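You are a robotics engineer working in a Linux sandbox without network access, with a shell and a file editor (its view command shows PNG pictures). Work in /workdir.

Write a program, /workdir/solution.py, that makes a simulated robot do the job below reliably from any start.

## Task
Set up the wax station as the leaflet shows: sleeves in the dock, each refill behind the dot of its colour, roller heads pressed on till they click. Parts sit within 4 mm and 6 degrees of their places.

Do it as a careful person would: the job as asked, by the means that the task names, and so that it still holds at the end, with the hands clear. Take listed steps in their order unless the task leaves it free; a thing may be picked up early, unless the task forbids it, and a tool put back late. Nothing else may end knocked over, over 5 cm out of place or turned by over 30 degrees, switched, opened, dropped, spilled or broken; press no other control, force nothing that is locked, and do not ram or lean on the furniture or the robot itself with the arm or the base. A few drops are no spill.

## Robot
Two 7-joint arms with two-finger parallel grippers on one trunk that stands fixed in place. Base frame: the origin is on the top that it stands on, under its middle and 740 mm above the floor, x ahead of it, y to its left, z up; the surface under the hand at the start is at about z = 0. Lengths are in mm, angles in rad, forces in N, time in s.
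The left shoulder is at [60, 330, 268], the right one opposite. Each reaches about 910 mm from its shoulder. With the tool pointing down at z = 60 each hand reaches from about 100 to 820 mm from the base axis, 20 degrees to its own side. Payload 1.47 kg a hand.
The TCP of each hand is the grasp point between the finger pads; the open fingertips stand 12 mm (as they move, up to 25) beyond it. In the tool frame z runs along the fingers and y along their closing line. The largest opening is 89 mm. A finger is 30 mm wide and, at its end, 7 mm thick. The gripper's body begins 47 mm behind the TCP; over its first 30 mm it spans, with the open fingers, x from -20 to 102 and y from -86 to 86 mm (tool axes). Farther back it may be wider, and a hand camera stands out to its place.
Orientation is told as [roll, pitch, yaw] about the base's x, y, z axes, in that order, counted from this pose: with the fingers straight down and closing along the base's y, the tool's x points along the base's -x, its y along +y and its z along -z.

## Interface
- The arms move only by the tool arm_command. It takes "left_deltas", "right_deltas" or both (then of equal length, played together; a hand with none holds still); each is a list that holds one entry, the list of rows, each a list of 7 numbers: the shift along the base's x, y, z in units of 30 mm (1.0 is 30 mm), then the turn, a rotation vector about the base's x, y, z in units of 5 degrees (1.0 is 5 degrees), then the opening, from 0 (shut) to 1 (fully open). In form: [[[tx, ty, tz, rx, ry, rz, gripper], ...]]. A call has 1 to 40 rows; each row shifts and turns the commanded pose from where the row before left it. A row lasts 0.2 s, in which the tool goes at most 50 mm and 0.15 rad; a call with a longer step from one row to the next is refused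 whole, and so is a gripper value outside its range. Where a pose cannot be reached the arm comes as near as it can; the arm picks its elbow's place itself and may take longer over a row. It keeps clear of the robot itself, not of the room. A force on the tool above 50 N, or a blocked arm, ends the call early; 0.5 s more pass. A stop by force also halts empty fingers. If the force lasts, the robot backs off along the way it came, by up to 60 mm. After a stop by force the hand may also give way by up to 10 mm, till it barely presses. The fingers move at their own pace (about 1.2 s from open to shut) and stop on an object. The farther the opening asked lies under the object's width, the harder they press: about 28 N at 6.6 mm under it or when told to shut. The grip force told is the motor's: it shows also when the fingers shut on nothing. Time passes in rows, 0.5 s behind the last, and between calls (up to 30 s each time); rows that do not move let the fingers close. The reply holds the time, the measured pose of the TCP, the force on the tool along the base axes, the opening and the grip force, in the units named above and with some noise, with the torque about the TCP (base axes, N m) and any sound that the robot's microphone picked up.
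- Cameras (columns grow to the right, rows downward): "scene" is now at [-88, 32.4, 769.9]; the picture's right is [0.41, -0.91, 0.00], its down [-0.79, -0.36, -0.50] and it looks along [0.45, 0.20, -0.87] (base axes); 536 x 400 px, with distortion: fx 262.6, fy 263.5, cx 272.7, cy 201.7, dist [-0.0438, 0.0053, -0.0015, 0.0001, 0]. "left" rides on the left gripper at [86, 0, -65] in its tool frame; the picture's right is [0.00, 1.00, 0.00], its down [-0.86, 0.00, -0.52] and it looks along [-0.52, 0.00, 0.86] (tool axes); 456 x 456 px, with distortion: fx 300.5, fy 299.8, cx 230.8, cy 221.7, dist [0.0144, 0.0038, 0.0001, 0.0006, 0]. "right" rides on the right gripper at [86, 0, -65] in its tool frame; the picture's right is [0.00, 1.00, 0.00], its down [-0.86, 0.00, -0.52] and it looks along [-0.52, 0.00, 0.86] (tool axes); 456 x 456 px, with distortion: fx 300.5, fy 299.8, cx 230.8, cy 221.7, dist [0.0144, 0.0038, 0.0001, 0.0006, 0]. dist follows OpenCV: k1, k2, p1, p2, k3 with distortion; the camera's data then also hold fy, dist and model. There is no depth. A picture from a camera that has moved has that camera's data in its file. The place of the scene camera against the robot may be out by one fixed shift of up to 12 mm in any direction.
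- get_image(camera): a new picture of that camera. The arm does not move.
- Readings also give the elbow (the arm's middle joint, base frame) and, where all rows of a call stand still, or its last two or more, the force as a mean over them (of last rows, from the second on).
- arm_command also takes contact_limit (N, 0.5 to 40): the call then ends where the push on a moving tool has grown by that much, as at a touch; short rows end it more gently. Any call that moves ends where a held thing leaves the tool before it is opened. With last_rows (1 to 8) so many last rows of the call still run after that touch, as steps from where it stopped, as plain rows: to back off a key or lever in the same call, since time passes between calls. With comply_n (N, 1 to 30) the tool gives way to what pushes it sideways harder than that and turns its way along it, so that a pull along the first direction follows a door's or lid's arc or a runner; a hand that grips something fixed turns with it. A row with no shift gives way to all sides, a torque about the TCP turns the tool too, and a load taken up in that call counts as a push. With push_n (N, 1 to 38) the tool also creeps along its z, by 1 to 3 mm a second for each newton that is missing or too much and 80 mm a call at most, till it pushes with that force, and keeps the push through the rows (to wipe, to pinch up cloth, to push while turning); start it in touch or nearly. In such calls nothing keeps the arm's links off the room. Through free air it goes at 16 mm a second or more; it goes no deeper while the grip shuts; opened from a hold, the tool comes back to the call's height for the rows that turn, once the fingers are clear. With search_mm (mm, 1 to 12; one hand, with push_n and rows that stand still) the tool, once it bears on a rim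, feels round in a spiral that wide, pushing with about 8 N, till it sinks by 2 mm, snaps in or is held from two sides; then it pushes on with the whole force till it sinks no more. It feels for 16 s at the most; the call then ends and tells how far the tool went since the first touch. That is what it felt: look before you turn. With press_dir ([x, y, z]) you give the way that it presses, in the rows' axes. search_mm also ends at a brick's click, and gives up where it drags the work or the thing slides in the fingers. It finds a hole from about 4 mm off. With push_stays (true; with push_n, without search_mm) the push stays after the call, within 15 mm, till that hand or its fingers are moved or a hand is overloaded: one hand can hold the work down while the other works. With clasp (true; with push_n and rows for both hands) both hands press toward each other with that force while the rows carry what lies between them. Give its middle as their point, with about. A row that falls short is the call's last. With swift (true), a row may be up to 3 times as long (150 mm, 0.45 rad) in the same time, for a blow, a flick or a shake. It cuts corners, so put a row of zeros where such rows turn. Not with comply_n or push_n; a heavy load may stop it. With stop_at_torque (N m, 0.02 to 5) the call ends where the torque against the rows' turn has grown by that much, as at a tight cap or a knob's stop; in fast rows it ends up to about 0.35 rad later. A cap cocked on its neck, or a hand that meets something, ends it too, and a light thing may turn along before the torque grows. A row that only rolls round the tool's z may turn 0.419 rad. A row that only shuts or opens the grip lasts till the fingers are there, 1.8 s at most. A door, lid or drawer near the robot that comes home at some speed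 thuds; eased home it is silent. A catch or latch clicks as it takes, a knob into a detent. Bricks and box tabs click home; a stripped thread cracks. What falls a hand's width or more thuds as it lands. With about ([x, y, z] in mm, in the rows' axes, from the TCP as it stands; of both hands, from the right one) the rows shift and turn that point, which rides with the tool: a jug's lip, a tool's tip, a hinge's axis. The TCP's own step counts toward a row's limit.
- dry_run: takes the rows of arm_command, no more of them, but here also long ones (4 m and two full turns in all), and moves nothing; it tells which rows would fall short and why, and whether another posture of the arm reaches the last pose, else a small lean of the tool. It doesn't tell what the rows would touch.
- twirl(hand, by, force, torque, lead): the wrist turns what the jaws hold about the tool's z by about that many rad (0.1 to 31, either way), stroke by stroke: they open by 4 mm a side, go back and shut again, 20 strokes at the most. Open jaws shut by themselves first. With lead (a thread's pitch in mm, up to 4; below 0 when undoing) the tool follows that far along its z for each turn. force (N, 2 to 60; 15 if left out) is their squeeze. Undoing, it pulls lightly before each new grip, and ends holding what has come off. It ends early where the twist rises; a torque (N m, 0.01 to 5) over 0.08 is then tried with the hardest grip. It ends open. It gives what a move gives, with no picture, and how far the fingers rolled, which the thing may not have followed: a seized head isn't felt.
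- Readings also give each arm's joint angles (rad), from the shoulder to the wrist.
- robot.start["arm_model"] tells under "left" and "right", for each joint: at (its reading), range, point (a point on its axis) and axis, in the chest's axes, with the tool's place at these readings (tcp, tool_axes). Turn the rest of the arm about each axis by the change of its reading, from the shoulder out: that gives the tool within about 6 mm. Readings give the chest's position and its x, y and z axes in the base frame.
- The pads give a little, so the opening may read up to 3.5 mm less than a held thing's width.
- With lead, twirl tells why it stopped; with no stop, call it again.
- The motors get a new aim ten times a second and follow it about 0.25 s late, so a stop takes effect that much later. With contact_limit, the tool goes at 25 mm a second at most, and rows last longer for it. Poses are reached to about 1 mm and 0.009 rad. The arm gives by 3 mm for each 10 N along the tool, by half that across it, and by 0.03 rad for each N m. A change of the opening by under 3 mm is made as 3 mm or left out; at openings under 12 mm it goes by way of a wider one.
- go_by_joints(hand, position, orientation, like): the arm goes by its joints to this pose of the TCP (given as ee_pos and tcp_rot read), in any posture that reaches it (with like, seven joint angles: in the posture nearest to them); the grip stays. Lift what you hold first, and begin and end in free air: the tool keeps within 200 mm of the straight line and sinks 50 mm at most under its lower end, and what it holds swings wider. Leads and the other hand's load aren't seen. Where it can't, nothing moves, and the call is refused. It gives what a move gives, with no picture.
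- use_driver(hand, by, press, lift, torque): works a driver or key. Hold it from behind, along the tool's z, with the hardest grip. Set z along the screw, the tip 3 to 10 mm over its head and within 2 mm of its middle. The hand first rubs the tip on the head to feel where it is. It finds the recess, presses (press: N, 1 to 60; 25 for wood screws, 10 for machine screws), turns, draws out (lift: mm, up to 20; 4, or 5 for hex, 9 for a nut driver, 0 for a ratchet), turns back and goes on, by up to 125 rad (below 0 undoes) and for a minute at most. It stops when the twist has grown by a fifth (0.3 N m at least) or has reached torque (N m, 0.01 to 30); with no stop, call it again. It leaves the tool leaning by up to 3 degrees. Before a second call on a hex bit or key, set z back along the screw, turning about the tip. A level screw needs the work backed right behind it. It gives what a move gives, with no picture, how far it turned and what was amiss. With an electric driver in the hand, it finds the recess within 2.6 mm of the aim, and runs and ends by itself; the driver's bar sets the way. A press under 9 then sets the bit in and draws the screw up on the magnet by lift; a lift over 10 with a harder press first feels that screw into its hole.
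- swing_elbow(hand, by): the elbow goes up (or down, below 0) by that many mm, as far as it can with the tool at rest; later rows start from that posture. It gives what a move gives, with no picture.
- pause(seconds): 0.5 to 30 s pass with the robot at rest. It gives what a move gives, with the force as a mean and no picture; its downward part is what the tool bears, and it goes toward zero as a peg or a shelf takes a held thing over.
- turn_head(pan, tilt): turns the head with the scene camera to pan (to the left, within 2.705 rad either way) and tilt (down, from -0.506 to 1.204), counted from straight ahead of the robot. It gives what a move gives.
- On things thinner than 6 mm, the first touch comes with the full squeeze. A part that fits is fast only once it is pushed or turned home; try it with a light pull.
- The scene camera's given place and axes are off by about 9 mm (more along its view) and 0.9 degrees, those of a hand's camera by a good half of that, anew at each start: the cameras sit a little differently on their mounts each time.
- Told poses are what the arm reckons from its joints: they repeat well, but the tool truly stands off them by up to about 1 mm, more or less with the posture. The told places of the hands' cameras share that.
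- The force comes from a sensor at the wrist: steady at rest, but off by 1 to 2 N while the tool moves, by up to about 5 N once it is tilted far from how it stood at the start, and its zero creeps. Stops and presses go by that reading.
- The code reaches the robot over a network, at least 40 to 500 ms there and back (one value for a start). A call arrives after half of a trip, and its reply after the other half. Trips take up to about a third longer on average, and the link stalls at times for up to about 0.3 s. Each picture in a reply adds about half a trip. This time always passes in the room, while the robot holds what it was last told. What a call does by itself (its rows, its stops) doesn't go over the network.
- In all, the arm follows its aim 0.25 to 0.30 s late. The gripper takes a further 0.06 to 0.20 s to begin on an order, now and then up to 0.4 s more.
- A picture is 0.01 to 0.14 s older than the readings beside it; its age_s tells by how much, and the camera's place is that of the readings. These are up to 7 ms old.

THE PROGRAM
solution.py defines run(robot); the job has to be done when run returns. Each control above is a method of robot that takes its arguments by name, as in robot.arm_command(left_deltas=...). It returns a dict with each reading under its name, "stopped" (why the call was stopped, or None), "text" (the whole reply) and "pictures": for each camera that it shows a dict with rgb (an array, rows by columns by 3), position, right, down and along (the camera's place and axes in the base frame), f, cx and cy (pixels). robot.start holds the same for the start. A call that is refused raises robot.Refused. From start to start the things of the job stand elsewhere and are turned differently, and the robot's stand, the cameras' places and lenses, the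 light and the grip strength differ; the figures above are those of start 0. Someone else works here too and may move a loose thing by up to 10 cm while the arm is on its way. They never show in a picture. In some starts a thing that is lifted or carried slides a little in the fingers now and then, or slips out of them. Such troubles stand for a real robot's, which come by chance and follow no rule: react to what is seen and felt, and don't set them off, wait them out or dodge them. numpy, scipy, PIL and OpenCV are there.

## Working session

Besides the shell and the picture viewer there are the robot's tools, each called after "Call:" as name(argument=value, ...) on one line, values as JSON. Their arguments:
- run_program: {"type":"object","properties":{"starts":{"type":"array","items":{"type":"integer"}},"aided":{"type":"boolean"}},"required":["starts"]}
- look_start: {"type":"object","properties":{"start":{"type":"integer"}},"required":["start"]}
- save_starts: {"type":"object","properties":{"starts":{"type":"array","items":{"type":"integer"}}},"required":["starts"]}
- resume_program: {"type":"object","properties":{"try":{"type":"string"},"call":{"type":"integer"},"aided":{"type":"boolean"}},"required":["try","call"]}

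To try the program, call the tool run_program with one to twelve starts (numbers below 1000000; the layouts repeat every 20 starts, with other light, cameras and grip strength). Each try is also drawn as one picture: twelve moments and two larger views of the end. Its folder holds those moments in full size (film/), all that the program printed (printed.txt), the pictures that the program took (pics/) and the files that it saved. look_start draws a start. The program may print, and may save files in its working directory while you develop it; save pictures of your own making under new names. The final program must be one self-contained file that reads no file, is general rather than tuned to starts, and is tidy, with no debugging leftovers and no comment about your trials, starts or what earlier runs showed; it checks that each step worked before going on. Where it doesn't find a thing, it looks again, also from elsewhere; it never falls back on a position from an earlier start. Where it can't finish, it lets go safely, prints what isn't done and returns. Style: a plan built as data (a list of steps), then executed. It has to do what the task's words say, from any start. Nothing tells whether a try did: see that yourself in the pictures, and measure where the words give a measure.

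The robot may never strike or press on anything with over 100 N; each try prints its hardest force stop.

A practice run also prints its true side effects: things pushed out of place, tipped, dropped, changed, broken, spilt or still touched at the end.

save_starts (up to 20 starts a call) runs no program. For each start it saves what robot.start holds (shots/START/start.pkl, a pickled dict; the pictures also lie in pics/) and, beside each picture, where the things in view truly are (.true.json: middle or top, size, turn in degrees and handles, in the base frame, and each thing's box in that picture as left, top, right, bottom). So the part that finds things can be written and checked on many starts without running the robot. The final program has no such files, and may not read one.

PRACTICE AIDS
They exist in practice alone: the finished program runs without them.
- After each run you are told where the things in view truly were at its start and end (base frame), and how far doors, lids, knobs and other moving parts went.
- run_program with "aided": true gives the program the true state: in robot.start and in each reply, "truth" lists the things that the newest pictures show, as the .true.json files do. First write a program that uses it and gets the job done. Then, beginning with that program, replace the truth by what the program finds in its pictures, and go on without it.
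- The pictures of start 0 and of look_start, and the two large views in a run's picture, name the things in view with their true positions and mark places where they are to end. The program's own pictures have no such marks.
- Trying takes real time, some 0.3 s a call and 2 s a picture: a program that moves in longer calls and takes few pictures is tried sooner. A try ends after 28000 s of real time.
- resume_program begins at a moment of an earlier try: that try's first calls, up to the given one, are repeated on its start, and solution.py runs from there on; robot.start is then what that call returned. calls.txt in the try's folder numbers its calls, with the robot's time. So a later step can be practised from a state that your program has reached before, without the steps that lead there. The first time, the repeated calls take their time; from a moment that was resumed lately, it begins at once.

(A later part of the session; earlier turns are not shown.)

```bash
cd /workdir && python3 dev/sum.py 013
```

```text
013_start14
    #37 SETBACK sleeve in bay 1 the sleeve was not found
    #125 ! ['stopped in row 6 (left hand): the held thing left the tool; the commanded pose is now the measured one'] [361.40 -89.90 192.80] 0.00
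    #125 SETBACK refill in bay 1 it slipped out of the fingers
    #148 ! ['stopped in row 6 (left hand): the held thing left the tool; the commanded pose is now the measured one'] [361.00 -90.10 195.50] 0.00
    #148 SETBACK refill in bay 1 it slipped out of the fingers
    #171 SETBACK refill in bay 1 the fingers did not get the refill right
    #194 SETBACK refill in bay 1 the fingers did not get the refill right
    #217 SETBACK refill in bay 1 the fingers did not get the refill right
    #240 SETBACK refill in bay 1 the fingers did not get the refill right
    #263 SETBACK refill in bay 1 the fingers did not get the refill right
    #286 SETBACK refill in bay 1 the fingers did not get the refill right
    #348 SETBACK head in bay 2 the head is no longer where it was
    #410 INSERT head in bay 3 (0, 0) left 7.93 [-0.40 0.00 2.20]
    #417 INSERT head in bay 3 (0, 0) left 8.09 [-0.70 0.80 2.70]
013_start3
    #37 SETBACK sleeve in bay 1 the sleeve was not found
    #80 ! ['stopped in row 5 (left hand): the held thing left the tool; the commanded pose is now the measured one'] [317.10 369.00 158.80] 14.80
    #80 SETBACK sleeve in bay 2 it slipped out of the fingers
    #103 ! ['stopped in row 6 (left hand): the held thing left the tool; the commanded pose is now the measured one'] [317.70 370.20 161.60] 1.20
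    #103 SETBACK sleeve in bay 2 it slipped out of the fingers
    #194 ! ['stopped in row 5 (left hand): the held thing left the tool; the commanded pose is now the measured one'] [376.20 -172.00 183.20] 0.00
    #194 SETBACK refill in bay 2 it slipped out of the fingers
base dock 6 0.60 0.60 0.65 0.70 | -0.80 -0.62 0.50 1.60 | -0.30 -0.28 0.00 0.70
base refill 8 0.68 0.68 0.72 0.80 | 0.00 0.04 0.40 1.60 | -0.30 -0.27 0.00 0.60
base sleeve 5 0.49 0.51 0.66 0.72 | -0.20 -0.16 0.20 0.50 | -0.50 -0.46 -0.20 0.50
calib 6 16.00 16.25 23.50 30.00 | 0.13 0.14 0.18 0.20
check head 5 -0.91 -0.86 -0.57 -0.20 | 0.58 0.59 0.66 0.68 | 1.00 1.00 1.00 1.00
check refill 5 0.12 0.28 0.91 1.95 | 0.68 0.68 0.70 0.81 | 0.99 0.99 0.99 1.00
check sleeve 10 -7.54 -4.70 -0.73 1.64 | 0.22 0.23 0.62 0.75 | 0.99 0.99 1.00 1.00
found head 42 0.58 0.67 0.74 0.79
found refill 39 0.54 0.55 0.60 0.74
found sleeve 10 0.70 0.71 0.77 0.81
grasp head 5 0.50 0.52 0.70 0.80 | -0.70 -0.68 -0.50 0.10 | -2.00 -1.76 -0.80 -0.70 | 0.00 0.00 0.10 0.30
grasp refill 14 -0.50 -0.17 0.65 1.30 | -0.30 -0.23 0.45 12.30 | -4.90 -4.64 -0.80 0.10 | -0.30 -0.23 0.00 0.30
grasp sleeve 8 -0.40 -0.33 0.15 0.80 | -0.10 -0.07 0.05 0.90 | -0.80 -0.73 -0.45 -0.30 | 0.00 0.00 -0.00 0.30
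gripped head 5 24.80 24.80 24.80 50.80 | -1.63 -1.48 -0.48 0.01 | 0.38 0.42 0.61 0.64
gripped refill 14 22.80 22.80 22.80 23.20 | -0.28 -0.15 1.30 7.61 | 0.34 0.35 0.43 0.74
gripped sleeve 8 37.90 37.90 37.90 38.10 | -0.30 -0.25 0.03 0.79 | 0.45 0.46 0.56 0.66
hover head 6 0.07 0.24 0.77 0.83
hover refill 14 0.61 0.62 0.76 0.92
hover sleeve 8 0.64 0.65 0.73 0.75
large board 16 0.82 0.82 0.90 0.92
large dock 16 0.42 0.48 0.55 0.65
large leaflet 16 0.74 0.75 0.77 0.83
large rack 16 0.57 0.57 0.62 0.70
left head 8 4.69 4.76 6.49 8.30
left refill 5 -5.62 -5.44 -4.03 0.85
left sleeve 6 -1.26 -1.10 -0.42 -0.03
near head 6 0.81 0.81 0.84 0.86
near refill 14 0.59 0.62 0.72 0.89
near sleeve 8 0.69 0.69 0.74 0.79
press 5 12.90 14.00 21.60 24.80 | -7.80 -7.68 -7.00 -5.10
slide head 8 -4.01 -2.95 -0.22 0.15 | 0.50 0.50 0.54 0.62 | -1.30 -1.27 -0.15 1.10
slide refill 5 -10.56 -9.50 -4.44 -0.45 | 0.55 0.57 0.64 0.68 | -5.70 -5.54 -4.50 -0.50
slide sleeve 6 -7.61 -7.35 -3.21 0.11 | 0.54 0.55 0.59 0.62 | -1.70 -1.48 -0.40 -0.10
```

```bash
cd /workdir && wc -l src/*.py dev/*.py && cat src/a_head.py src/b_shapes.py src/c_view.py
```

```text
  129 src/a_head.py
  121 src/b_shapes.py
  138 src/c_view.py
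   49 src/d_search.py
  130 src/e_arm.py
  261 src/f_scene.py
  120 src/g_grasp.py
  244 src/h_work.py
   31 dev/base.py
   48 dev/base2.py
    7 dev/build.py
   41 dev/cal0.py
  121 dev/collect.py
   13 dev/data.py
   11 dev/geo.py
   34 dev/geo2.py
   31 dev/lib.py
   15 dev/mont.py
   47 dev/spy.py
   23 dev/sum.py
   16 dev/t1.py
   28 dev/t2.py
   22 dev/t3.py
   10 dev/t4.py
   16 dev/t5.py
   19 dev/t6.py
   11 dev/t7.py
   14 dev/t8.py
   20 dev/t9.py
    6 dev/x1.py
 1776 total
"""Sets up the wax station: sleeves into the dock, refills behind their dots, heads clicked on.

The left arm does the work. Things are found by fitting their shapes to the edges in the pictures
of its hand camera, whose mount is first calibrated on the dock's dots. Lengths are in mm.
"""
import functools
import itertools
from dataclasses import dataclass, field

import cv2
import numpy as np
from scipy.optimize import least_squares
from scipy.spatial import ConvexHull
from scipy.spatial.transform import Rotation

DEG = np.pi / 180
UP = np.array([0.0, 0.0, 1.0])


# ---------------------------------------------------------------- geometry

def frame(at=(0, 0, 0), yaw=0.0, pitch=0.0, roll=0.0):
    pose = np.eye(4)
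    pose[:3, :3] = Rotation.from_euler("xyz", [roll, pitch, yaw]).as_matrix()
    pose[:3, 3] = at
    return pose


def apply(pose, points):
    return np.asarray(points, float) @ pose[:3, :3].T + pose[:3, 3]


def inverse(pose):
    return np.linalg.inv(pose)


def shifted(pose, by):
    return frame(by) @ pose


def raised_to(pose, z):
    return shifted(pose, UP * (z - pose[2, 3]))


def backed_off(tool, way):
    return tool @ frame((0, 0, -way))


def heading(vector):
    return np.arctan2(vector[1], vector[0])


def wrap(angle, period=2 * np.pi):
    return (angle + period / 2) % period - period / 2


def at_height(point, z):
    return np.array([point[0], point[1], z], float)


def norm(vectors):
    return np.linalg.norm(vectors, axis=-1)


def ring(length, width, radius=0.0, z=0.0, at=(0.0, 0.0)):
    """The corners of a level rectangle with rounded corners."""
    points = []
    for k, (sx, sy) in enumerate(((1, 1), (-1, 1), (-1, -1), (1, -1))):
        for a in (k + np.linspace(0, 1, 4 if radius else 1)) * np.pi / 2:
            points.append([at[0] + sx * (length / 2 - radius) + radius * np.cos(a),
                           at[1] + sy * (width / 2 - radius) + radius * np.sin(a), z])
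    return np.array(points)


class Solid:
    """A convex body spanned by rings of points."""

    def __init__(self, *rings):
        points = np.unique(np.vstack(rings).round(6), axis=0)
        hull = ConvexHull(points)
        self.low, self.high = points.min(0), points.max(0)
        self.planes = np.unique(hull.equations.round(4), axis=0)
        normal = hull.equations[:, :3]
        pairs = [(a, b) for a, others in enumerate(hull.neighbors) for b in others
                 if a < b and normal[a] @ normal[b] < 0.999]
        self.edges = np.array([points[np.intersect1d(*hull.simplices[[a, b]])] for a, b in pairs])
        self.sides = normal[np.array(pairs)]

    def outline(self, eye):
        """The silhouette and the sharp creases as seen from a point."""
        facing = np.einsum("ijk,ik->ij", self.sides, eye - self.edges[:, 0]) > 0
        sharp = np.sum(self.sides[:, 0] * self.sides[:, 1], axis=1) < 0.5
        return self.edges[(facing[:, 0] != facing[:, 1]) | (sharp & facing.any(1))]

    def hides(self, eye, points, margin):
        """Which of the points this body, grown by a margin, hides from the eye."""
        start = self.planes[:, :3] @ eye + self.planes[:, 3] - margin
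        rate = (points - eye) @ self.planes[:, :3].T
        rate[np.abs(rate) < 1e-9] = 1e-9
        cut = -start / rate
        return np.where(rate < 0, cut, 0).max(1) < np.where(rate > 0, cut, 1).min(1).clip(max=1)

    def distance(self, points):
        """How far the points are outside at the least; below 0 inside."""
        return (points @ self.planes[:, :3].T + self.planes[:, 3]).max(-1)

    @functools.cache
    def samples(self):
        """Points all through the body."""
        axes = [np.linspace(a, b, 3 + int(b - a) // 12) for a, b in zip(self.low, self.high)]
        grid = np.stack(np.meshgrid(*axes), -1).reshape(-1, 3)
        on_edges = np.linspace(self.edges[:, 0], self.edges[:, 1], 5).reshape(-1, 3)
        return np.vstack([grid[self.distance(grid) < 0.1], on_edges])


def block(length, width, bottom, top, radius=0.0, bevel=0.0, foot=0.0, at=(0.0, 0.0)):
    """An upright block with rounded corners and a bevel at its top and at its foot."""
    levels = ((foot, bottom), (0, bottom + foot), (0, top - bevel), (bevel, top))
    return Solid(*(ring(length - 2 * cut, width - 2 * cut, max(radius - cut, 0), z, at)
                   for cut, z in levels))


def print_on_faces(length, bottom, top, depth, x=0.0):
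    """A rectangle on the front face and its like on the back face, each with its normal."""
    flat = ring(length, top - bottom, at=(x, (top + bottom) / 2))
    return [(flat[:, [0, 2, 1]] + [0, side * depth / 2, 0], np.array([0, side, 0]))
            for side in (-1, 1)]


# ---------------------------------------------------------------- the things
# A thing's frame: origin under its middle, x along its long side, its front towards -y.

@dataclass
class Shape:
    size: tuple
    solids: list
    marks: list = field(default_factory=list)    # outlines on faces: (points, the face's normal)
    telltale: np.ndarray = None                  # the edges to search by, if not those on its top


BAY_X, BAY_Y, DOT_Y, DOT_RADIUS, DOCK_TOP = (-78, 0, 78), 8, -29, 8, 46
ROLLER = [[x, 7.5 * np.cos(a), 23.7 + 7.5 * np.sin(a)]
          for a in np.arange(20) * 18 * DEG for x in (-22, 22)]
SHAPES = {
    "dock": Shape((250, 92, 46), [block(250, 92, 0, DOCK_TOP, radius=16, bevel=3)],
                  [(ring(66, 42, 9, DOCK_TOP - 1, (x, BAY_Y)), UP) for x in BAY_X]
                  + [(ring(16.4, 16.4, 8.2, DOCK_TOP, (x, DOT_Y)), UP) for x in BAY_X]),
    "dot": Shape((16, 16, 0), [block(16.4, 16.4, -0.1, 0, radius=8.2)]),
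    "sleeve": Shape((62, 38, 100), [block(62, 38, 0, 100, radius=8, bevel=1.5, foot=2)],
                    [(ring(51, 25, 4, 98.2), UP)]
                    + [m for x in (-13, 0, 13) for m in print_on_faces(6, 33, 84, 38, x)]),
    "refill": Shape((49, 23, 116), [block(49, 23, 0, 109, radius=3.5, bevel=1.5, foot=2),
                                    block(43, 17, 109, 116, radius=1, bevel=0.6)],
                    print_on_faces(38, 86, 104, 23)),
    "head": Shape((51, 25, 30), [block(51, 25, 0, 16, radius=3), Solid(ROLLER)]
                  + [block(3, 15.5, 16, 29, at=(x, 0)) for x in (-23.5, 23.5)]),
    "rack": Shape((230, 150, 30), [block(230, 150, 0, 6, radius=12),
                                   block(212, 40, 6, 30, at=(0, 40))]),
    "board": Shape((250, 100, 6), [block(250, 100, 0, 6, radius=12)]),
    "leaflet": Shape((420, 193, 265), [Solid(ring(420, 193), ring(420, 1, z=265))],
                     telltale=np.array([[[x, -96, 0], [x + 6, -96, 0]] for x in range(-210, 210, 6)])),
}


@dataclass
class Handling:
    """How a kind of part is held, and how it sits on the thing that takes it."""
    depths: tuple    # how far the fingertips reach down from its top, the best first
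    seat: float      # the height of its foot over the foot of the thing that takes it
    entry: float     # its way from the rim to the seat


HANDLING = {"sleeve": Handling((34, 25, 17), 18, 28),
            "refill": Handling((25,), 12, 88),
            "head": Handling((27, 22), 108, 8)}
WHITE, BEIGE = (0.01, 0.01), (0.07, 0.21)


@dataclass(eq=False)
class Thing:
    kind: str
    tint: tuple = None
    pose: np.ndarray = None      # None while it is not known
    seated: bool = False

    @property
    def shape(self):
        return SHAPES[self.kind]

    @property
    def middle(self):
        return apply(self.pose, UP * self.shape.size[2] / 2)

    @property
    def corners(self):
        length, width, height = self.shape.size
        return apply(self.pose, np.vstack([ring(length, width), ring(length, width, z=height)]))

    @property
    def top(self):
        return at_height(self.middle, self.corners[:, 2].max())

    @property
    def upright(self):
        return self.pose[2, 2] > np.cos(2 * DEG)

    def distance(self, points, above=-1.0):
        """How near the points come to those of its solids that rise above a height."""
        local = apply(inverse(self.pose), points)
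        return min((solid.distance(local).min() for solid in self.shape.solids
                    if apply(self.pose, solid.edges)[..., 2].max() > above), default=np.inf)


# ---------------------------------------------------------------- the hand, in the tool's frame

TOOL_DOWN = np.diag([-1.0, 1.0, -1.0, 1.0])
OPEN = 88.8
CAMERA, CLEAR_SIGHT = np.array([86, 0, -65]), np.array([-0.35, 0, 0.937])
HAND_BODY = [block(122, 60, -100, -47, at=(41, 0)), block(100, 110, -260, -77, radius=30)]


def fingertip(gap):
    """How far the fingertips stand beyond the TCP: they swing on links of 55 mm."""
    return np.sqrt(55 ** 2 - (gap / 2 - 9) ** 2) - 30.5


@functools.cache
def finger_solids(gap):
    def slab(side, thickness, z, inner=gap / 2):
        return ring(30, thickness, z=z, at=(0, side * (inner + thickness / 2)))

    tip = fingertip(gap)
    return [solid for side in (-1, 1) for solid in (
        Solid(slab(side, 7, tip), slab(side, 7, tip - 18)),
        Solid(slab(side, 12, tip - 18), slab(side, 12, tip - 39)),
        Solid(slab(side, 18, tip - 39), slab(side, 75, -47, inner=10)))]


@functools.cache
def hand_points(gap):
    return np.vstack([solid.samples() for solid in finger_solids(gap) + HAND_BODY])


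def tool_pose(at, yaw, pitch=0.0):
    return frame(at, yaw, pitch) @ TOOL_DOWN


def tool_angles(tool):
    """Yaw, pitch and roll."""
    return Rotation.from_matrix((tool @ TOOL_DOWN)[:3, :3]).as_euler("xyz")[::-1].copy()


# ---------------------------------------------------------------- seeing

def lookup(image, pixels):
    """The image's values at pixel places, 0 outside of it."""
    flat = pixels.reshape(-1, 2).astype(np.float32)
    rows = np.resize(flat, (len(flat) // 1000 + 1, 1000, 2))
    values = cv2.remap(image, rows, None, cv2.INTER_LINEAR).reshape(-1, *image.shape[2:])
    return values[:len(flat)].reshape(pixels.shape[:-1] + image.shape[2:])


class View:
    """A picture with its camera. mount: the correction to the camera's told pose.
    in_front: the fingers and what they hold, as solids with their poses."""

    def __init__(self, picture, mount, in_front):
        self.picture, self.mount, self.in_front = picture, mount, in_front
        self.told = frame(picture["position"])
        self.told[:3, :3] = np.transpose([picture[k] for k in ("right", "down", "along")])
        rgb = cv2.GaussianBlur(np.asarray(picture["rgb"], np.float32), (0, 0), 0.7)
        self.rgb = rgb / max(float(np.percentile(rgb, 90)), 1)
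        tone = np.log(self.rgb + 0.2)
        self.tone = tone - 0.5 * tone.mean(2, keepdims=True)

    @property
    def eye(self):
        return (self.told @ self.mount)[:3, 3]

    def project(self, points):
        p = self.picture
        q = apply(inverse(self.told @ self.mount), points)
        depth = np.maximum(q[..., 2], 1)
        x, y = (q[..., 0] / depth).clip(-2, 2), (q[..., 1] / depth).clip(-2, 2)
        k1, k2, p1, p2, k3 = p.get("dist", np.zeros(5))
        r = x * x + y * y
        gain = 1 + r * (k1 + r * (k2 + r * k3))
        u = x * gain + 2 * p1 * x * y + p2 * (r + 2 * x * x)
        v = y * gain + 2 * p2 * x * y + p1 * (r + 2 * y * y)
        return np.stack([p["f"] * u + p["cx"], p.get("fy", p["f"]) * v + p["cy"]], -1)

    def sees(self, points, others=(), margin=2.0):
        """Which points are in the picture and not behind the fingers or the other things."""
        pixels = self.project(points)
        seen = ((pixels > 4) & (pixels < np.array(self.rgb.shape[1::-1]) - 5)).all(-1)
        bodies = self.in_front + [(s, t.pose) for t in others for s in t.shape.solids]
        for solid, pose in bodies:
            back = inverse(pose)
            seen[seen] = ~solid.hides(apply(back, self.eye), apply(back, points[seen]), margin)
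        return seen

    def tints(self, points, others=()):
        """Red over green and yellow over blue, at those of the points that are seen."""
        pixels = self.project(points)
        logs = np.log(lookup(self.rgb, pixels) + 0.03)[self.sees(points, others)]
        return logs @ [[1, 0.5], [-1, 0.5], [0, -1]]


def edge_pieces(shape, pose, eye):
    """The shape's edges as seen from a point, cut into short pieces: their two ends."""
    eye = apply(inverse(pose), eye)
    groups = [(solid.outline(eye), solid) for solid in shape.solids]
    for points, normal in shape.marks:
        if normal @ (eye - points[0]) > 0.2 * norm(eye - points[0]):
            groups.append((np.stack([points, np.roll(points, 1, 0)], 1), shape.solids[0]))
    spacing, pieces = 4 + shape.size[0] / 25, []
    for edges, owner in groups:
        length = norm(edges[:, 1] - edges[:, 0])
        count = np.where(length > 1.5, np.ceil(length / spacing), 0).astype(int)
        which = np.repeat(np.arange(len(edges)), count)
        place = np.arange(len(which)) - (np.cumsum(count) - count)[which]
        share = ((place[:, None] + [0, 1]) / count[which, None])[..., None]
        cut = edges[which, :1] * (1 - share) + edges[which, 1:] * share
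        for solid in shape.solids:
            if solid is not owner:
                cut = cut[~solid.hides(eye, cut.mean(1), 0.2)]
        pieces.append(cut)
    return apply(pose, np.vstack(pieces))


def find_edges(view, shape, pose, others, reach):
    """For each piece of edge: how it shifts (px) with the pose, the offsets (px) and strengths
    of the best picture edges within reach (mm) of it, its weight, and the pixels to a mm."""
    pieces = edge_pieces(shape, pose, view.eye)
    pieces = pieces[view.sees(pieces.mean(1), others)]
    middle, ends = pieces.mean(1), view.project(pieces)
    along = ends[:, 1] - ends[:, 0]
    across = along[:, ::-1] * [1, -1] / (norm(along)[:, None] + 1e-9)
    scale = view.picture["f"] / norm(middle - view.eye)
    span = np.clip(reach * scale, 3, 24)
    steps = np.arange(-1 - span.max(initial=3), 1.1 + span.max(initial=3), 0.5)
    pixels = (ends[:, None, None, 0] + along[:, None, None] * np.linspace(0.1, 0.9, 5)[:, None, None]
              + across[:, None, None] * steps[:, None])
    profile = lookup(view.tone, pixels.clip(0, np.array(view.rgb.shape[1::-1]) - 1)).mean(1)
    slope = norm(profile[:, 2:] - profile[:, :-2])
    before, here, after = slope[:, :-2], slope[:, 1:-1], slope[:, 2:]
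    offset = steps[2:-2] + 0.25 * (before - after) / np.minimum(before - 2 * here + after, -1e-9)
    peak = here * ((here > before) & (here >= after) & (np.abs(offset) < span[:, None]))
    best = np.argsort(-peak, 1)[:, :4]
    peak, offset = np.take_along_axis(peak, best, 1), np.take_along_axis(offset, best, 1)
    strength = peak ** 2 / (peak ** 2 + 0.015 ** 2) * np.sqrt(peak / (peak[:, :1] + 1e-9))
    shift = np.stack([np.sum((view.project(middle + d) - view.project(middle)) * across, 1)
                      for d in np.eye(3) * 0.1], 1) / 0.1
    change = np.hstack([shift, np.cross(middle - apply(pose, UP * shape.size[2] / 2), shift)])
    return change, offset.clip(-99, 99), strength, np.minimum(norm(along) / 6, 1), scale


def nudged(pose, shape, step):
    """The pose shifted, and turned about the thing's middle, by a step of six numbers."""
    middle = apply(pose, UP * shape.size[2] / 2)
    move = frame(middle + step[:3])
    move[:3, :3] = Rotation.from_rotvec(step[3:]).as_matrix()
    return move @ frame(-middle) @ pose


def fit(views, shape, guess, play, others=(), reach=6.0, axes=np.eye(3)):
    """The pose near the guess that fits the pictures best, and the share of edges that agree.
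    play: how far it may shift (mm) along and turn (degrees) about the axes."""
    basis = np.kron(np.diag([1, DEG]), axes) * play
    pose, total = guess, np.zeros(6)
    for wide in (reach, reach / 2, 1.5):
        found = [find_edges(view, shape, pose, others, wide) for view in views]
        change, offset, strength, weight, scale = map(np.concatenate, zip(*found))
        if weight.sum() < 5:
            return guess, 0.0
        change, step = change @ basis, np.zeros(6)
        for share in np.geomspace(0.6, 0.15, 10):
            sigma = np.maximum(share * wide * scale, 0.7)
            miss = offset - (change @ step)[:, None]
            match = strength * np.exp(-0.5 * (miss / sigma[:, None]) ** 2)
            trust = match / (match.sum(1, keepdims=True) + 0.2) * (weight / sigma ** 2)[:, None]
            step = np.linalg.solve(change.T @ (change * trust.sum(1, keepdims=True)) + np.eye(6),
                                   change.T @ (trust * offset).sum(1) - total)
        total = total + step
        pose = nudged(guess, shape, basis @ total)
    return pose, float(match.max(1) @ weight / weight.sum())
```

```bash
cd /workdir && cat src/d_search.py src/e_arm.py src/f_scene.py
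```

```text
class TopMap:
    """Pictures laid flat on level planes over an area, leaving out the things already known."""
    DIRECTIONS = 12

    def __init__(self, views, area, known, cell):
        self.views, self.known, self.cell, self.levels = views, known, cell, {}
        axes = [np.arange(low, high, cell) for low, high in zip(*area)]
        self.grid = np.stack(np.meshgrid(*axes, [0.0], indexing="ij"), -1)[:, :, 0]

    def edges(self, z):
        """For each direction, a map of how well the edges at this height agree with it."""
        if z not in self.levels:
            total = count = 0
            points = self.grid + UP * z
            for view in self.views:
                flat = lookup(view.tone, view.project(points))
                seen = view.sees(points[1::3, 1::3], self.known).astype(np.float32)
                seen = cv2.resize(seen, flat.shape[1::-1]) > 0.99
                slope = np.gradient(flat, axis=0) + 1j * np.gradient(flat, axis=1)
                total = total + seen * (slope ** 2).sum(2) / (norm(slope) ** 2 + 0.03 ** 2)
                count = count + seen
            turns = np.exp(-2j * np.pi * np.arange(self.DIRECTIONS) / self.DIRECTIONS)
            maps = [(-total * turn / (count + 0.5)).real.astype(np.float32) for turn in turns]
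            self.levels[z] = [cv2.GaussianBlur(m, (0, 0), 0.6) - cv2.blur(m, (15, 15)) / 2 for m in maps]
        return self.levels[z]

    def candidates(self, shape, rest, count):
        """The likeliest poses of a shape that rests in the given way."""
        pieces = edge_pieces(shape, rest, UP * 1e5) if shape.telltale is None else shape.telltale
        middle, along = pieces.mean(1), pieces[:, 1] - pieces[:, 0]
        top = round(middle[:, 2].max())
        levels = top + np.round((middle[:, 2] - top) / 7) * 7
        yaws = np.arange(0, 360, 6 if shape.size[0] < 100 else 3) * DEG
        rows, columns = self.grid.shape[:2]
        half = int(norm(middle[:, :2]).max() / self.cell) + 2
        votes = np.zeros((len(yaws), rows + 2 * half, columns + 2 * half), np.float32)
        for vote, yaw in zip(votes, yaws):
            cells = half - np.round(apply(frame(yaw=yaw), middle)[:, :2] / self.cell).astype(int)
            ways = np.round((heading(along.T) + yaw) / np.pi * self.DIRECTIONS).astype(int)
            for (i, j), way, z, length in zip(cells, ways % self.DIRECTIONS, levels, norm(along).tolist()):
                vote[i:i + rows, j:j + columns] += length * self.edges(z)[way]
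        votes = votes[:, half:-half, half:-half].copy()
        for _ in range(count):
            k, i, j = np.unravel_index(votes.argmax(), votes.shape)
            yield frame(self.grid[i, j], yaws[k]) @ rest
            alike = np.abs(wrap(yaws - yaws[k], np.pi)) < 20 * DEG
            votes[alike, max(i - 4, 0):i + 5, max(j - 4, 0):j + 5] = -np.inf


# ---------------------------------------------------------------- moving

CRUISE = 215    # from this height of the TCP on, the empty hand clears all the things


class Setback(Exception):
    """Something was not as expected; the step starts over with a fresh look."""


class Arm:
    def __init__(self, robot, side):
        self.robot, self.side, self.reply = robot, side, robot.start
        self.shoulder = np.array([60, 330 if side == "left" else -330, 268])
        self.wrist_zero = self.bearing(self.tool) - self.read("joint angles")[6]
        self.aim = self.coordinates(self.tool)    # where the motors are believed to aim
        self.opening = OPEN
        self.held = None                          # the thing in the fingers
        self.hold = np.eye(4)                     # its pose in the tool's frame
        self.width = 0.0                          # the gap of the fingers on it

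    def read(self, name):
        return np.array(self.reply[f"{self.side}_{name}"], float)

    @property
    def at(self):
        return self.read("ee_pos")

    @property
    def tool(self):
        return frame(self.at, *self.read("tcp_rot")[::-1]) @ TOOL_DOWN

    @property
    def gap(self):
        return float(self.read("finger_gap"))

    @property
    def push(self):
        return self.read("wrist_force")[2]

    @property
    def clicked(self):
        heard = [line for line in self.reply["text"].splitlines() if "heard" in line]
        return any("snap" in line or "click" in line for line in heard)

    def bearing(self, tool):
        return tool_angles(tool)[0] - heading(tool[:3, 3] - self.shoulder)

    def wrist_turn(self, tool):
        """How far the wrist is turned from the middle of its range in this pose."""
        return wrap(self.bearing(tool) - self.wrist_zero)

    def coordinates(self, tool):
        """Place, yaw, pitch and roll, the yaw counted so that the wrist stays in its range."""
        yaw = heading(tool[:3, 3] - self.shoulder) + self.wrist_zero + self.wrist_turn(tool)
        return np.r_[tool[:3, 3], yaw, tool_angles(tool)[1:]]

    def row(self, shift=(0, 0, 0), turn=(0, 0, 0)):
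        return np.r_[np.divide(shift, 30), np.divide(turn, 5 * DEG), self.opening / OPEN].tolist()

    def rows(self, goals, pace, swing=0.13):
        """The rows that lead through the poses, each of at most pace mm and swing rad."""
        rows, stops = [], [self.aim] + [self.coordinates(goal) for goal in goals]
        for start, end in zip(stops, stops[1:]):
            count = 1 + int(max(norm((end - start)[:3]) / pace, norm((end - start)[3:]) / swing))
            path = [frame(p[:3], *p[3:]) for p in np.linspace(start, end, count + 1)]
            for a, b in zip(path, path[1:]):
                turn = Rotation.from_matrix(b[:3, :3] @ a[:3, :3].T).as_rotvec()
                rows.append(self.row((b - a)[:3, 3], turn))
        return rows

    def reaches(self, tool):
        """Whether the arm could come to this pose from above, along the fingers."""
        before = backed_off(tool, 48)
        rows = self.rows([raised_to(self.tool, 280), raised_to(before, 280), before, tool], 100, 0.3)
        return "fall short" not in self.robot.dry_run(**{f"{self.side}_deltas": [rows]})["text"]

    def play(self, rows, **options):
        """Runs the rows; tells whether they ran to their end."""
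        for first in range(0, len(rows), 40):
            deltas = {f"{self.side}_deltas": [rows[first:first + 40]]}
            self.reply = self.robot.arm_command(**deltas, **options)
            self.aim = self.coordinates(self.tool)
            trace(self, rows, options)  # DEV
            if self.held:
                self.held.pose = self.tool @ self.hold
                if "left the tool" in self.reply["text"] or self.gap < self.width - 4:
                    self.held = None
                    raise Setback("it slipped out of the fingers")
            if self.reply["stopped"]:
                return False
        return True

    def move(self, *goals, pace=40.0):
        """Moves through free air."""
        if not self.play(self.rows(goals, pace) + [self.row()]):
            raise Setback("the arm was stopped on its way")
        miss = self.aim - self.coordinates(goals[-1])
        if norm(miss[:3]) < 2:    # that little is mostly play in the joints
            self.aim -= 0.6 * miss

    def move_exactly(self, goal, pace=10.0):
        for _ in range(3):
            self.move(goal, pace=pace)
            if norm((self.at - goal[:3, 3])[:2]) < 0.8:
                break
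        if norm(self.at - goal[:3, 3]) > 3:
            raise Setback("the arm does not reach there")

    def feel(self, goal, limit, pace=5.0):
        """Moves slowly till a touch of that many N; tells how far the goal is still away."""
        self.play(self.rows([goal], pace), contact_limit=limit)
        return norm(goal[:3, 3] - self.at)

    def grip(self, opening):
        self.opening = min(opening, OPEN)
        self.play([self.row()])

    def travel(self, goal, height=CRUISE):
        """Goes up to a safe height, across, and down to the pose."""
        self.move(*[raised_to(pose, height) for pose in (self.tool, goal) if pose[2, 3] < height - 3], goal)


def viewpoint(target, distance, yaw, pitch):
    """The tool's pose for a look at a point past the fingers, at least from that distance."""
    tool = tool_pose(target, yaw, pitch)
    sight, camera = tool[:3, :3] @ CLEAR_SIGHT, tool[:3, :3] @ CAMERA
    distance = max(distance, (target[2] - camera[2] - CRUISE) / sight[2])
    return shifted(tool, -distance * sight - camera)


# ---------------------------------------------------------------- knowing where things are

WORK_AREA = ((40, -480), (720, 800))
# Rows of looks across the table: the x looked at, the distance, the hand's yaw and pitch (degrees).
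SWEEPS = ((310, 430, 90, 25), (200, 380, 70, 15), (430, 420, 110, 15))
SWEEP_Y = (-250, -60, 130, 320, 510)
# Looks at the dock for the camera's mount: the point looked at (from the dock), distance, yaw, pitch.
MOUNT_LOOKS = (((-20, 0), 260, 160, 0), ((-20, 0), 260, 110, 28), ((-110, -20), 250, 90, 0),
               ((0, 70), 250, 90, 0), ((0, -50), 320, 90, 0), ((-20, 0), 250, 55, -10),
               ((-20, 0), 300, 15, 20), ((-20, 0), 250, 5, 0))
RESTS = (frame(), frame(roll=90 * DEG), frame(pitch=90 * DEG))
FOUND, STILL_THERE = 0.45, 0.4    # the shares of agreeing edges from which a thing counts as such


def resting(shape, turn, support):
    """The pose of a shape that is so turned and rests at a height, its middle over the origin."""
    height = np.abs(turn[2, :3]) @ shape.size
    return frame(UP * (support + height / 2)) @ turn @ frame(-UP * shape.size[2] / 2)


class Scene:
    """The things on the table, as the arm's hand camera finds them."""

    def __init__(self, arm):
        self.arm = arm
        self.mount, self.white = np.eye(4), None
        self.dock = Thing("dock")
        self.furniture = [Thing("rack"), Thing("board"), Thing("leaflet")]
        self.parts = []
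        self.dots = []           # the tint of each bay's dot
        self.close_looks = []    # pictures of a place where a part turned out not to be

    def others(self, thing=None):
        return [t for t in [self.dock] + self.furniture + self.parts
                if t.pose is not None and t is not thing and t is not self.arm.held]

    def picture(self, past_held=True):
        arm = self.arm
        in_front = [(solid, arm.tool) for solid in finger_solids(round(arm.gap))]
        if arm.held and past_held:
            in_front += [(solid, shifted(arm.held.pose, -UP * slide))
                         for solid in arm.held.shape.solids for slide in (0, 10)]
        return View(arm.robot.get_image(camera=arm.side)["pictures"][arm.side], self.mount, in_front)

    def safe_height(self, *tools):
        """The TCP's height at which the hand, turned like these, and what it holds clear the parts."""
        arm = self.arm
        hang = [tool[2, 3] - apply(tool, hand_points(0))[:, 2].min() for tool in (arm.tool, *tools)]
        if arm.held:
            hang.append(norm(arm.held.corners - arm.at).max() + 5)
        tallest = max([DOCK_TOP] + [t.top[2] for t in self.others() if t in self.parts])
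        return max(CRUISE, tallest + 22 + max(hang))

    def travel(self, goal):
        """Takes the hand there over all the things; feels its way down while a part is lost."""
        arm, height = self.arm, self.safe_height(goal)
        if goal[2, 3] > height - 10 or all(part.pose is not None for part in self.parts):
            arm.travel(goal, height)
        else:
            arm.travel(raised_to(goal, height), height)
            if arm.feel(goal, 6) > 5:
                raise Setback("something is in the way")

    def look(self, tool):
        self.travel(tool)
        return self.picture()

    def measure(self, thing, views, play=(5, 5, 0, 0, 0, 5), reach=6.0, guess=None):
        """Fits a thing to the pictures, starting where it is believed to be: pose and score."""
        guess = thing.pose if guess is None else guess
        near = [t for t in self.others(thing) if t.distance(guess[None, :3, 3], above=10) < 150]
        return fit(views, thing.shape, guess, play, near, reach)

    def colour_match(self, thing, pose, views):
        """From 0 to 1: how well the best of the pictures shows the thing's colour at a pose."""
        solid = thing.shape.solids[1 if thing.kind == "head" else 0]
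        middle = apply(pose, (solid.low + solid.high) / 2)
        points = edge_pieces(Shape(thing.shape.size, [solid]), pose, middle + UP * 1e5).mean(1)
        points += (middle - points) * [1, 1, 0] * (0.1 if thing.kind == "sleeve" else 0.5)
        strength, best = norm(np.array(thing.tint)), 0.0
        for view in views:
            tints = view.tints(points, self.others(thing))
            if len(tints) > len(points) / 3:
                tint = np.median(tints, 0) - self.white
                if strength > 0.3:
                    tint *= min(1, strength / (norm(tint) + 1e-6))
                best = max(best, np.exp(-(norm(tint - thing.tint) / max(0.17, 0.5 * strength)) ** 3))
        return best

    def survey(self):
        """Finds the dock and all that is loose; looks from more places while a thing is missing."""
        views, self.close_looks = self.close_looks, []
        if not self.arm.held:
            self.arm.opening = OPEN
        for x, distance, yaw, pitch in SWEEPS:
            for y in sorted(SWEEP_Y, reverse=bool(self.arm.at[1] > 130)):
                views.append(self.look(viewpoint((x, y, 0), distance, yaw * DEG, pitch * DEG)))
            loose = [part for part in self.parts if not part.seated and part is not self.arm.held]
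            for thing in loose + self.furniture:
                thing.pose = None
            if not self.find_dock(views):
                continue
            for thing in self.furniture:
                thing.pose = self.find_large(thing, views, self.others())
            if self.find_parts(loose, views, (4,)) or self.find_parts(loose, views, (18, 32, 46)):
                return

    def find_large(self, thing, views, known):
        wide = thing.kind == "leaflet"
        fits = [fit(views, thing.shape, guess @ frame(yaw=turn), (20, 20, 0, 0, 0, 6), known,
                    reach=20 if wide else 8)
                for guess in TopMap(views, WORK_AREA, known, 4).candidates(thing.shape, frame(), 8 if wide else 3)
                for turn in (0, np.pi)]
        pose, score = max(fits, key=lambda found: found[1])
        note("large", thing.kind, pose, [round(f[1], 2) for f in fits])  # DEV
        return pose if score > 0.3 else None

    def find_dock(self, views):
        pose = self.find_large(self.dock, views, [])
        if pose is None:
            return False
        self.move_dock(pose)
        return bool(self.parts) or self.study_dock(views)

    def move_dock(self, pose):
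        for part in self.parts:
            if part.seated:
                part.pose = pose @ inverse(self.dock.pose) @ part.pose
        self.dock.pose = pose

    def study_dock(self, views):
        """Calibrates the camera's mount on the dots and reads their colours."""
        dock = self.dock
        views = views + [self.look(viewpoint(dock.top + [*spot, 0], distance, yaw * DEG, pitch * DEG))
                         for spot, distance, yaw, pitch in MOUNT_LOOKS]
        if not all(self.calibrate(views, reach) for reach in (16, 8, 4)):
            dock.pose = None
            return False

        def tints(x):
            points = apply(dock.pose, ring(6, 6, 3, DOCK_TOP, (x, DOT_Y)))
            return np.vstack([view.tints(points) for view in views])

        self.white = np.median(np.vstack([tints(-39), tints(39)]), 0)
        for x in BAY_X:
            seen = tints(x) - self.white
            self.dots.append(tuple(np.median(seen[norm(seen) >= np.median(norm(seen))], 0)))
            self.parts += [Thing("sleeve", WHITE), Thing("refill", self.dots[-1]), Thing("head", BEIGE)]
        note("dots", np.array(self.dots).ravel(), self.white)  # DEV
        return True

    def calibrate(self, views, reach):
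        """Adjusts the mount and the dock's pose till the dots agree in all the pictures."""
        dock, sightings = self.dock, []
        for view in views:
            pose, score = fit([view], dock.shape, dock.pose, (reach, reach, reach / 2, 0, 0, 3), reach=reach)
            for spot in [(x, DOT_Y, DOCK_TOP) for x in BAY_X if score > FOUND]:
                dot, sure = fit([view], SHAPES["dot"], pose @ frame(spot), (2, 2, 0, 0, 0, 0), reach=3)
                if sure > 0.7 and view.sees(apply(dot, ring(18, 18))).all():
                    sightings.append((view, spot, view.project(dot[:3, 3])))
        if len(sightings) < 8:
            return False

        def misses(q):
            self.mount[:] = frame(q[:3], *q[3:6] * DEG)
            dock.pose = frame((q[6], q[7], 0), q[8] * DEG)
            errors = [view.project(apply(dock.pose, spot)) - pixel for view, spot, pixel in sightings]
            return np.r_[np.ravel(errors), q[:6] / 30]

        start = np.r_[np.zeros(6), dock.pose[:2, 3], heading(dock.pose[:, 0]) / DEG]
        errors = misses(least_squares(misses, start, loss="soft_l1", f_scale=0.3, x_scale="jac").x)
        note("calib", len(sightings), np.sqrt(np.mean(errors ** 2)), dock.pose, self.mount)  # DEV
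        return np.median(np.abs(errors)) < 1

    def appraise(self, part, guess, views):
        """Fits a part near a guess: how well it agrees in edges, colour and room, and the pose."""
        shape, others = part.shape, self.others(part)
        body = apply(guess, shape.solids[0].samples())
        if any(t.distance(body) < -6 for t in others if t.kind not in ("rack", "board")):
            return 0.0, guess
        middle = body.mean(0, keepdims=True)
        views = sorted((v for v in views if v.sees(middle)[0]), key=lambda v: norm(v.eye - middle[0]))[:4]
        if not views:
            return 0.0, guess
        tilt = 0 if guess[2, 2] > 0.9 else 5
        pose, score = self.measure(part, views, (6, 6, 3, tilt, tilt, 6), guess=guess)
        in_sight = max(view.sees(body, others).mean() for view in views)
        score *= self.colour_match(part, pose, views) * min(1, in_sight / 0.5)
        return score * (0.9 if tilt else 1), pose

    def find_parts(self, parts, views, supports, area=WORK_AREA):
        """Gives each missing part the best place that is left; tells whether none is missing."""
        missing = [part for part in parts if part.pose is None]
        top_map = TopMap(views, area, [t for t in self.others() if t.kind not in ("rack", "board")], 2)
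        offers = []
        for kind, turn, support in itertools.product(HANDLING, RESTS, supports):
            wanted, shape = [part for part in missing if part.kind == kind], SHAPES[kind]
            flips = (0,) if turn is RESTS[0] else (0, np.pi)
            count = (4 + 2 * len(wanted)) // len(flips)
            for guess in top_map.candidates(shape, resting(shape, turn, support), count) if wanted else ():
                offers += [(*self.appraise(part, nudged(guess, shape, np.r_[0, 0, 0, UP * flip]), views), part)
                           for part in {part.tint: part for part in wanted}.values() for flip in flips]
        while offers := sorted((o for o in offers if o[0] > FOUND), key=lambda offer: offer[0]):
            before, guess, like = offers.pop()
            part = next((p for p in missing if (p.kind, p.tint) == (like.kind, like.tint)), None)
            if part:
                score, pose = self.appraise(part, guess, views)
                if score < before - 0.05:
                    offers.append((score, pose, part))
                else:
                    part.pose = pose
                    missing.remove(part)
                    note("found", part.kind, pose, score)  # DEV
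        return not missing

    def inspect(self, part):
        """Measures a loose part from near by, searching round it if need be; gives the pictures."""
        arm, top, foot = self.arm, part.top, part.corners[:, 2].min()
        arm.opening = OPEN
        slanting = heading(part.pose[:, 0 if abs(part.pose[2, 0]) < 0.7 else 1]) + np.arange(1, 8, 2) * 45 * DEG
        tools = sorted((viewpoint(top, 190, yaw, 15 * DEG) for yaw in slanting),
                       key=lambda tool: abs(arm.wrist_turn(tool)))
        views = [self.look(tools[0])]
        score, pose = self.appraise(part, part.pose, views)
        note("  near", part.kind, pose, score)  # DEV
        if part.upright and score > FOUND + 0.1:
            part.pose = pose
            return views
        views.append(self.look(viewpoint(top, 190, tool_angles(tools[1])[0], -5 * DEG)))
        part.pose = None
        if not self.find_parts([part], views, {4, max(4, round(foot / 14) * 14)}, (top[:2] - 110, top[:2] + 110)):
            self.close_looks = views
            raise Setback(f"the {part.kind} is not where it was seen")
        return views

    def find_at(self, part, seat, yaw):
        """The pose of a part in or just over its seat, seen from two places or more; else None."""
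        self.arm.move(raised_to(self.arm.tool, max(self.arm.at[2], CRUISE)))
        self.arm.opening = OPEN
        over = at_height(seat[:3, 3], CRUISE + 10)
        for turn in (0, 45 * DEG):
            views = [self.look(tool_pose(over, yaw + turn) @ frame((aside, 0, 0))) for aside in (0, -60)]
            pose, score = max((self.measure(part, views, (3, 3, 3, 0, 0, 3), 4, shifted(seat, UP * lift))
                               for lift in (0, 4, 8)), key=lambda found: found[1])
            note("  CHECK", part.kind, pose, (pose - seat)[:3, 3], score, self.colour_match(part, pose, views))  # DEV
            if score > FOUND and (part.kind != "refill" or self.colour_match(part, pose, views) > 0.3):
                return pose
        return None

    def measure_slide(self):
        """Looks how far the held part has slid up or down between the fingers."""
        arm, part, view = self.arm, self.arm.held, self.picture(past_held=False)
        pose, score = max((fit([view], part.shape, shifted(part.pose, -UP * slide), (0.5, 0.5, 2, 0, 0, 0.5),
                               reach=3, axes=arm.tool[:3, :3]) for slide in range(-12, 19, 3)),
                          key=lambda found: found[1])
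        note("  slide", (pose - part.pose)[:3, 3], score, part.kind, raised_to(part.pose, pose[2, 3]))  # DEV
        if score > STILL_THERE:
            part.pose = raised_to(part.pose, pose[2, 3])
            arm.hold = inverse(arm.tool) @ part.pose
```

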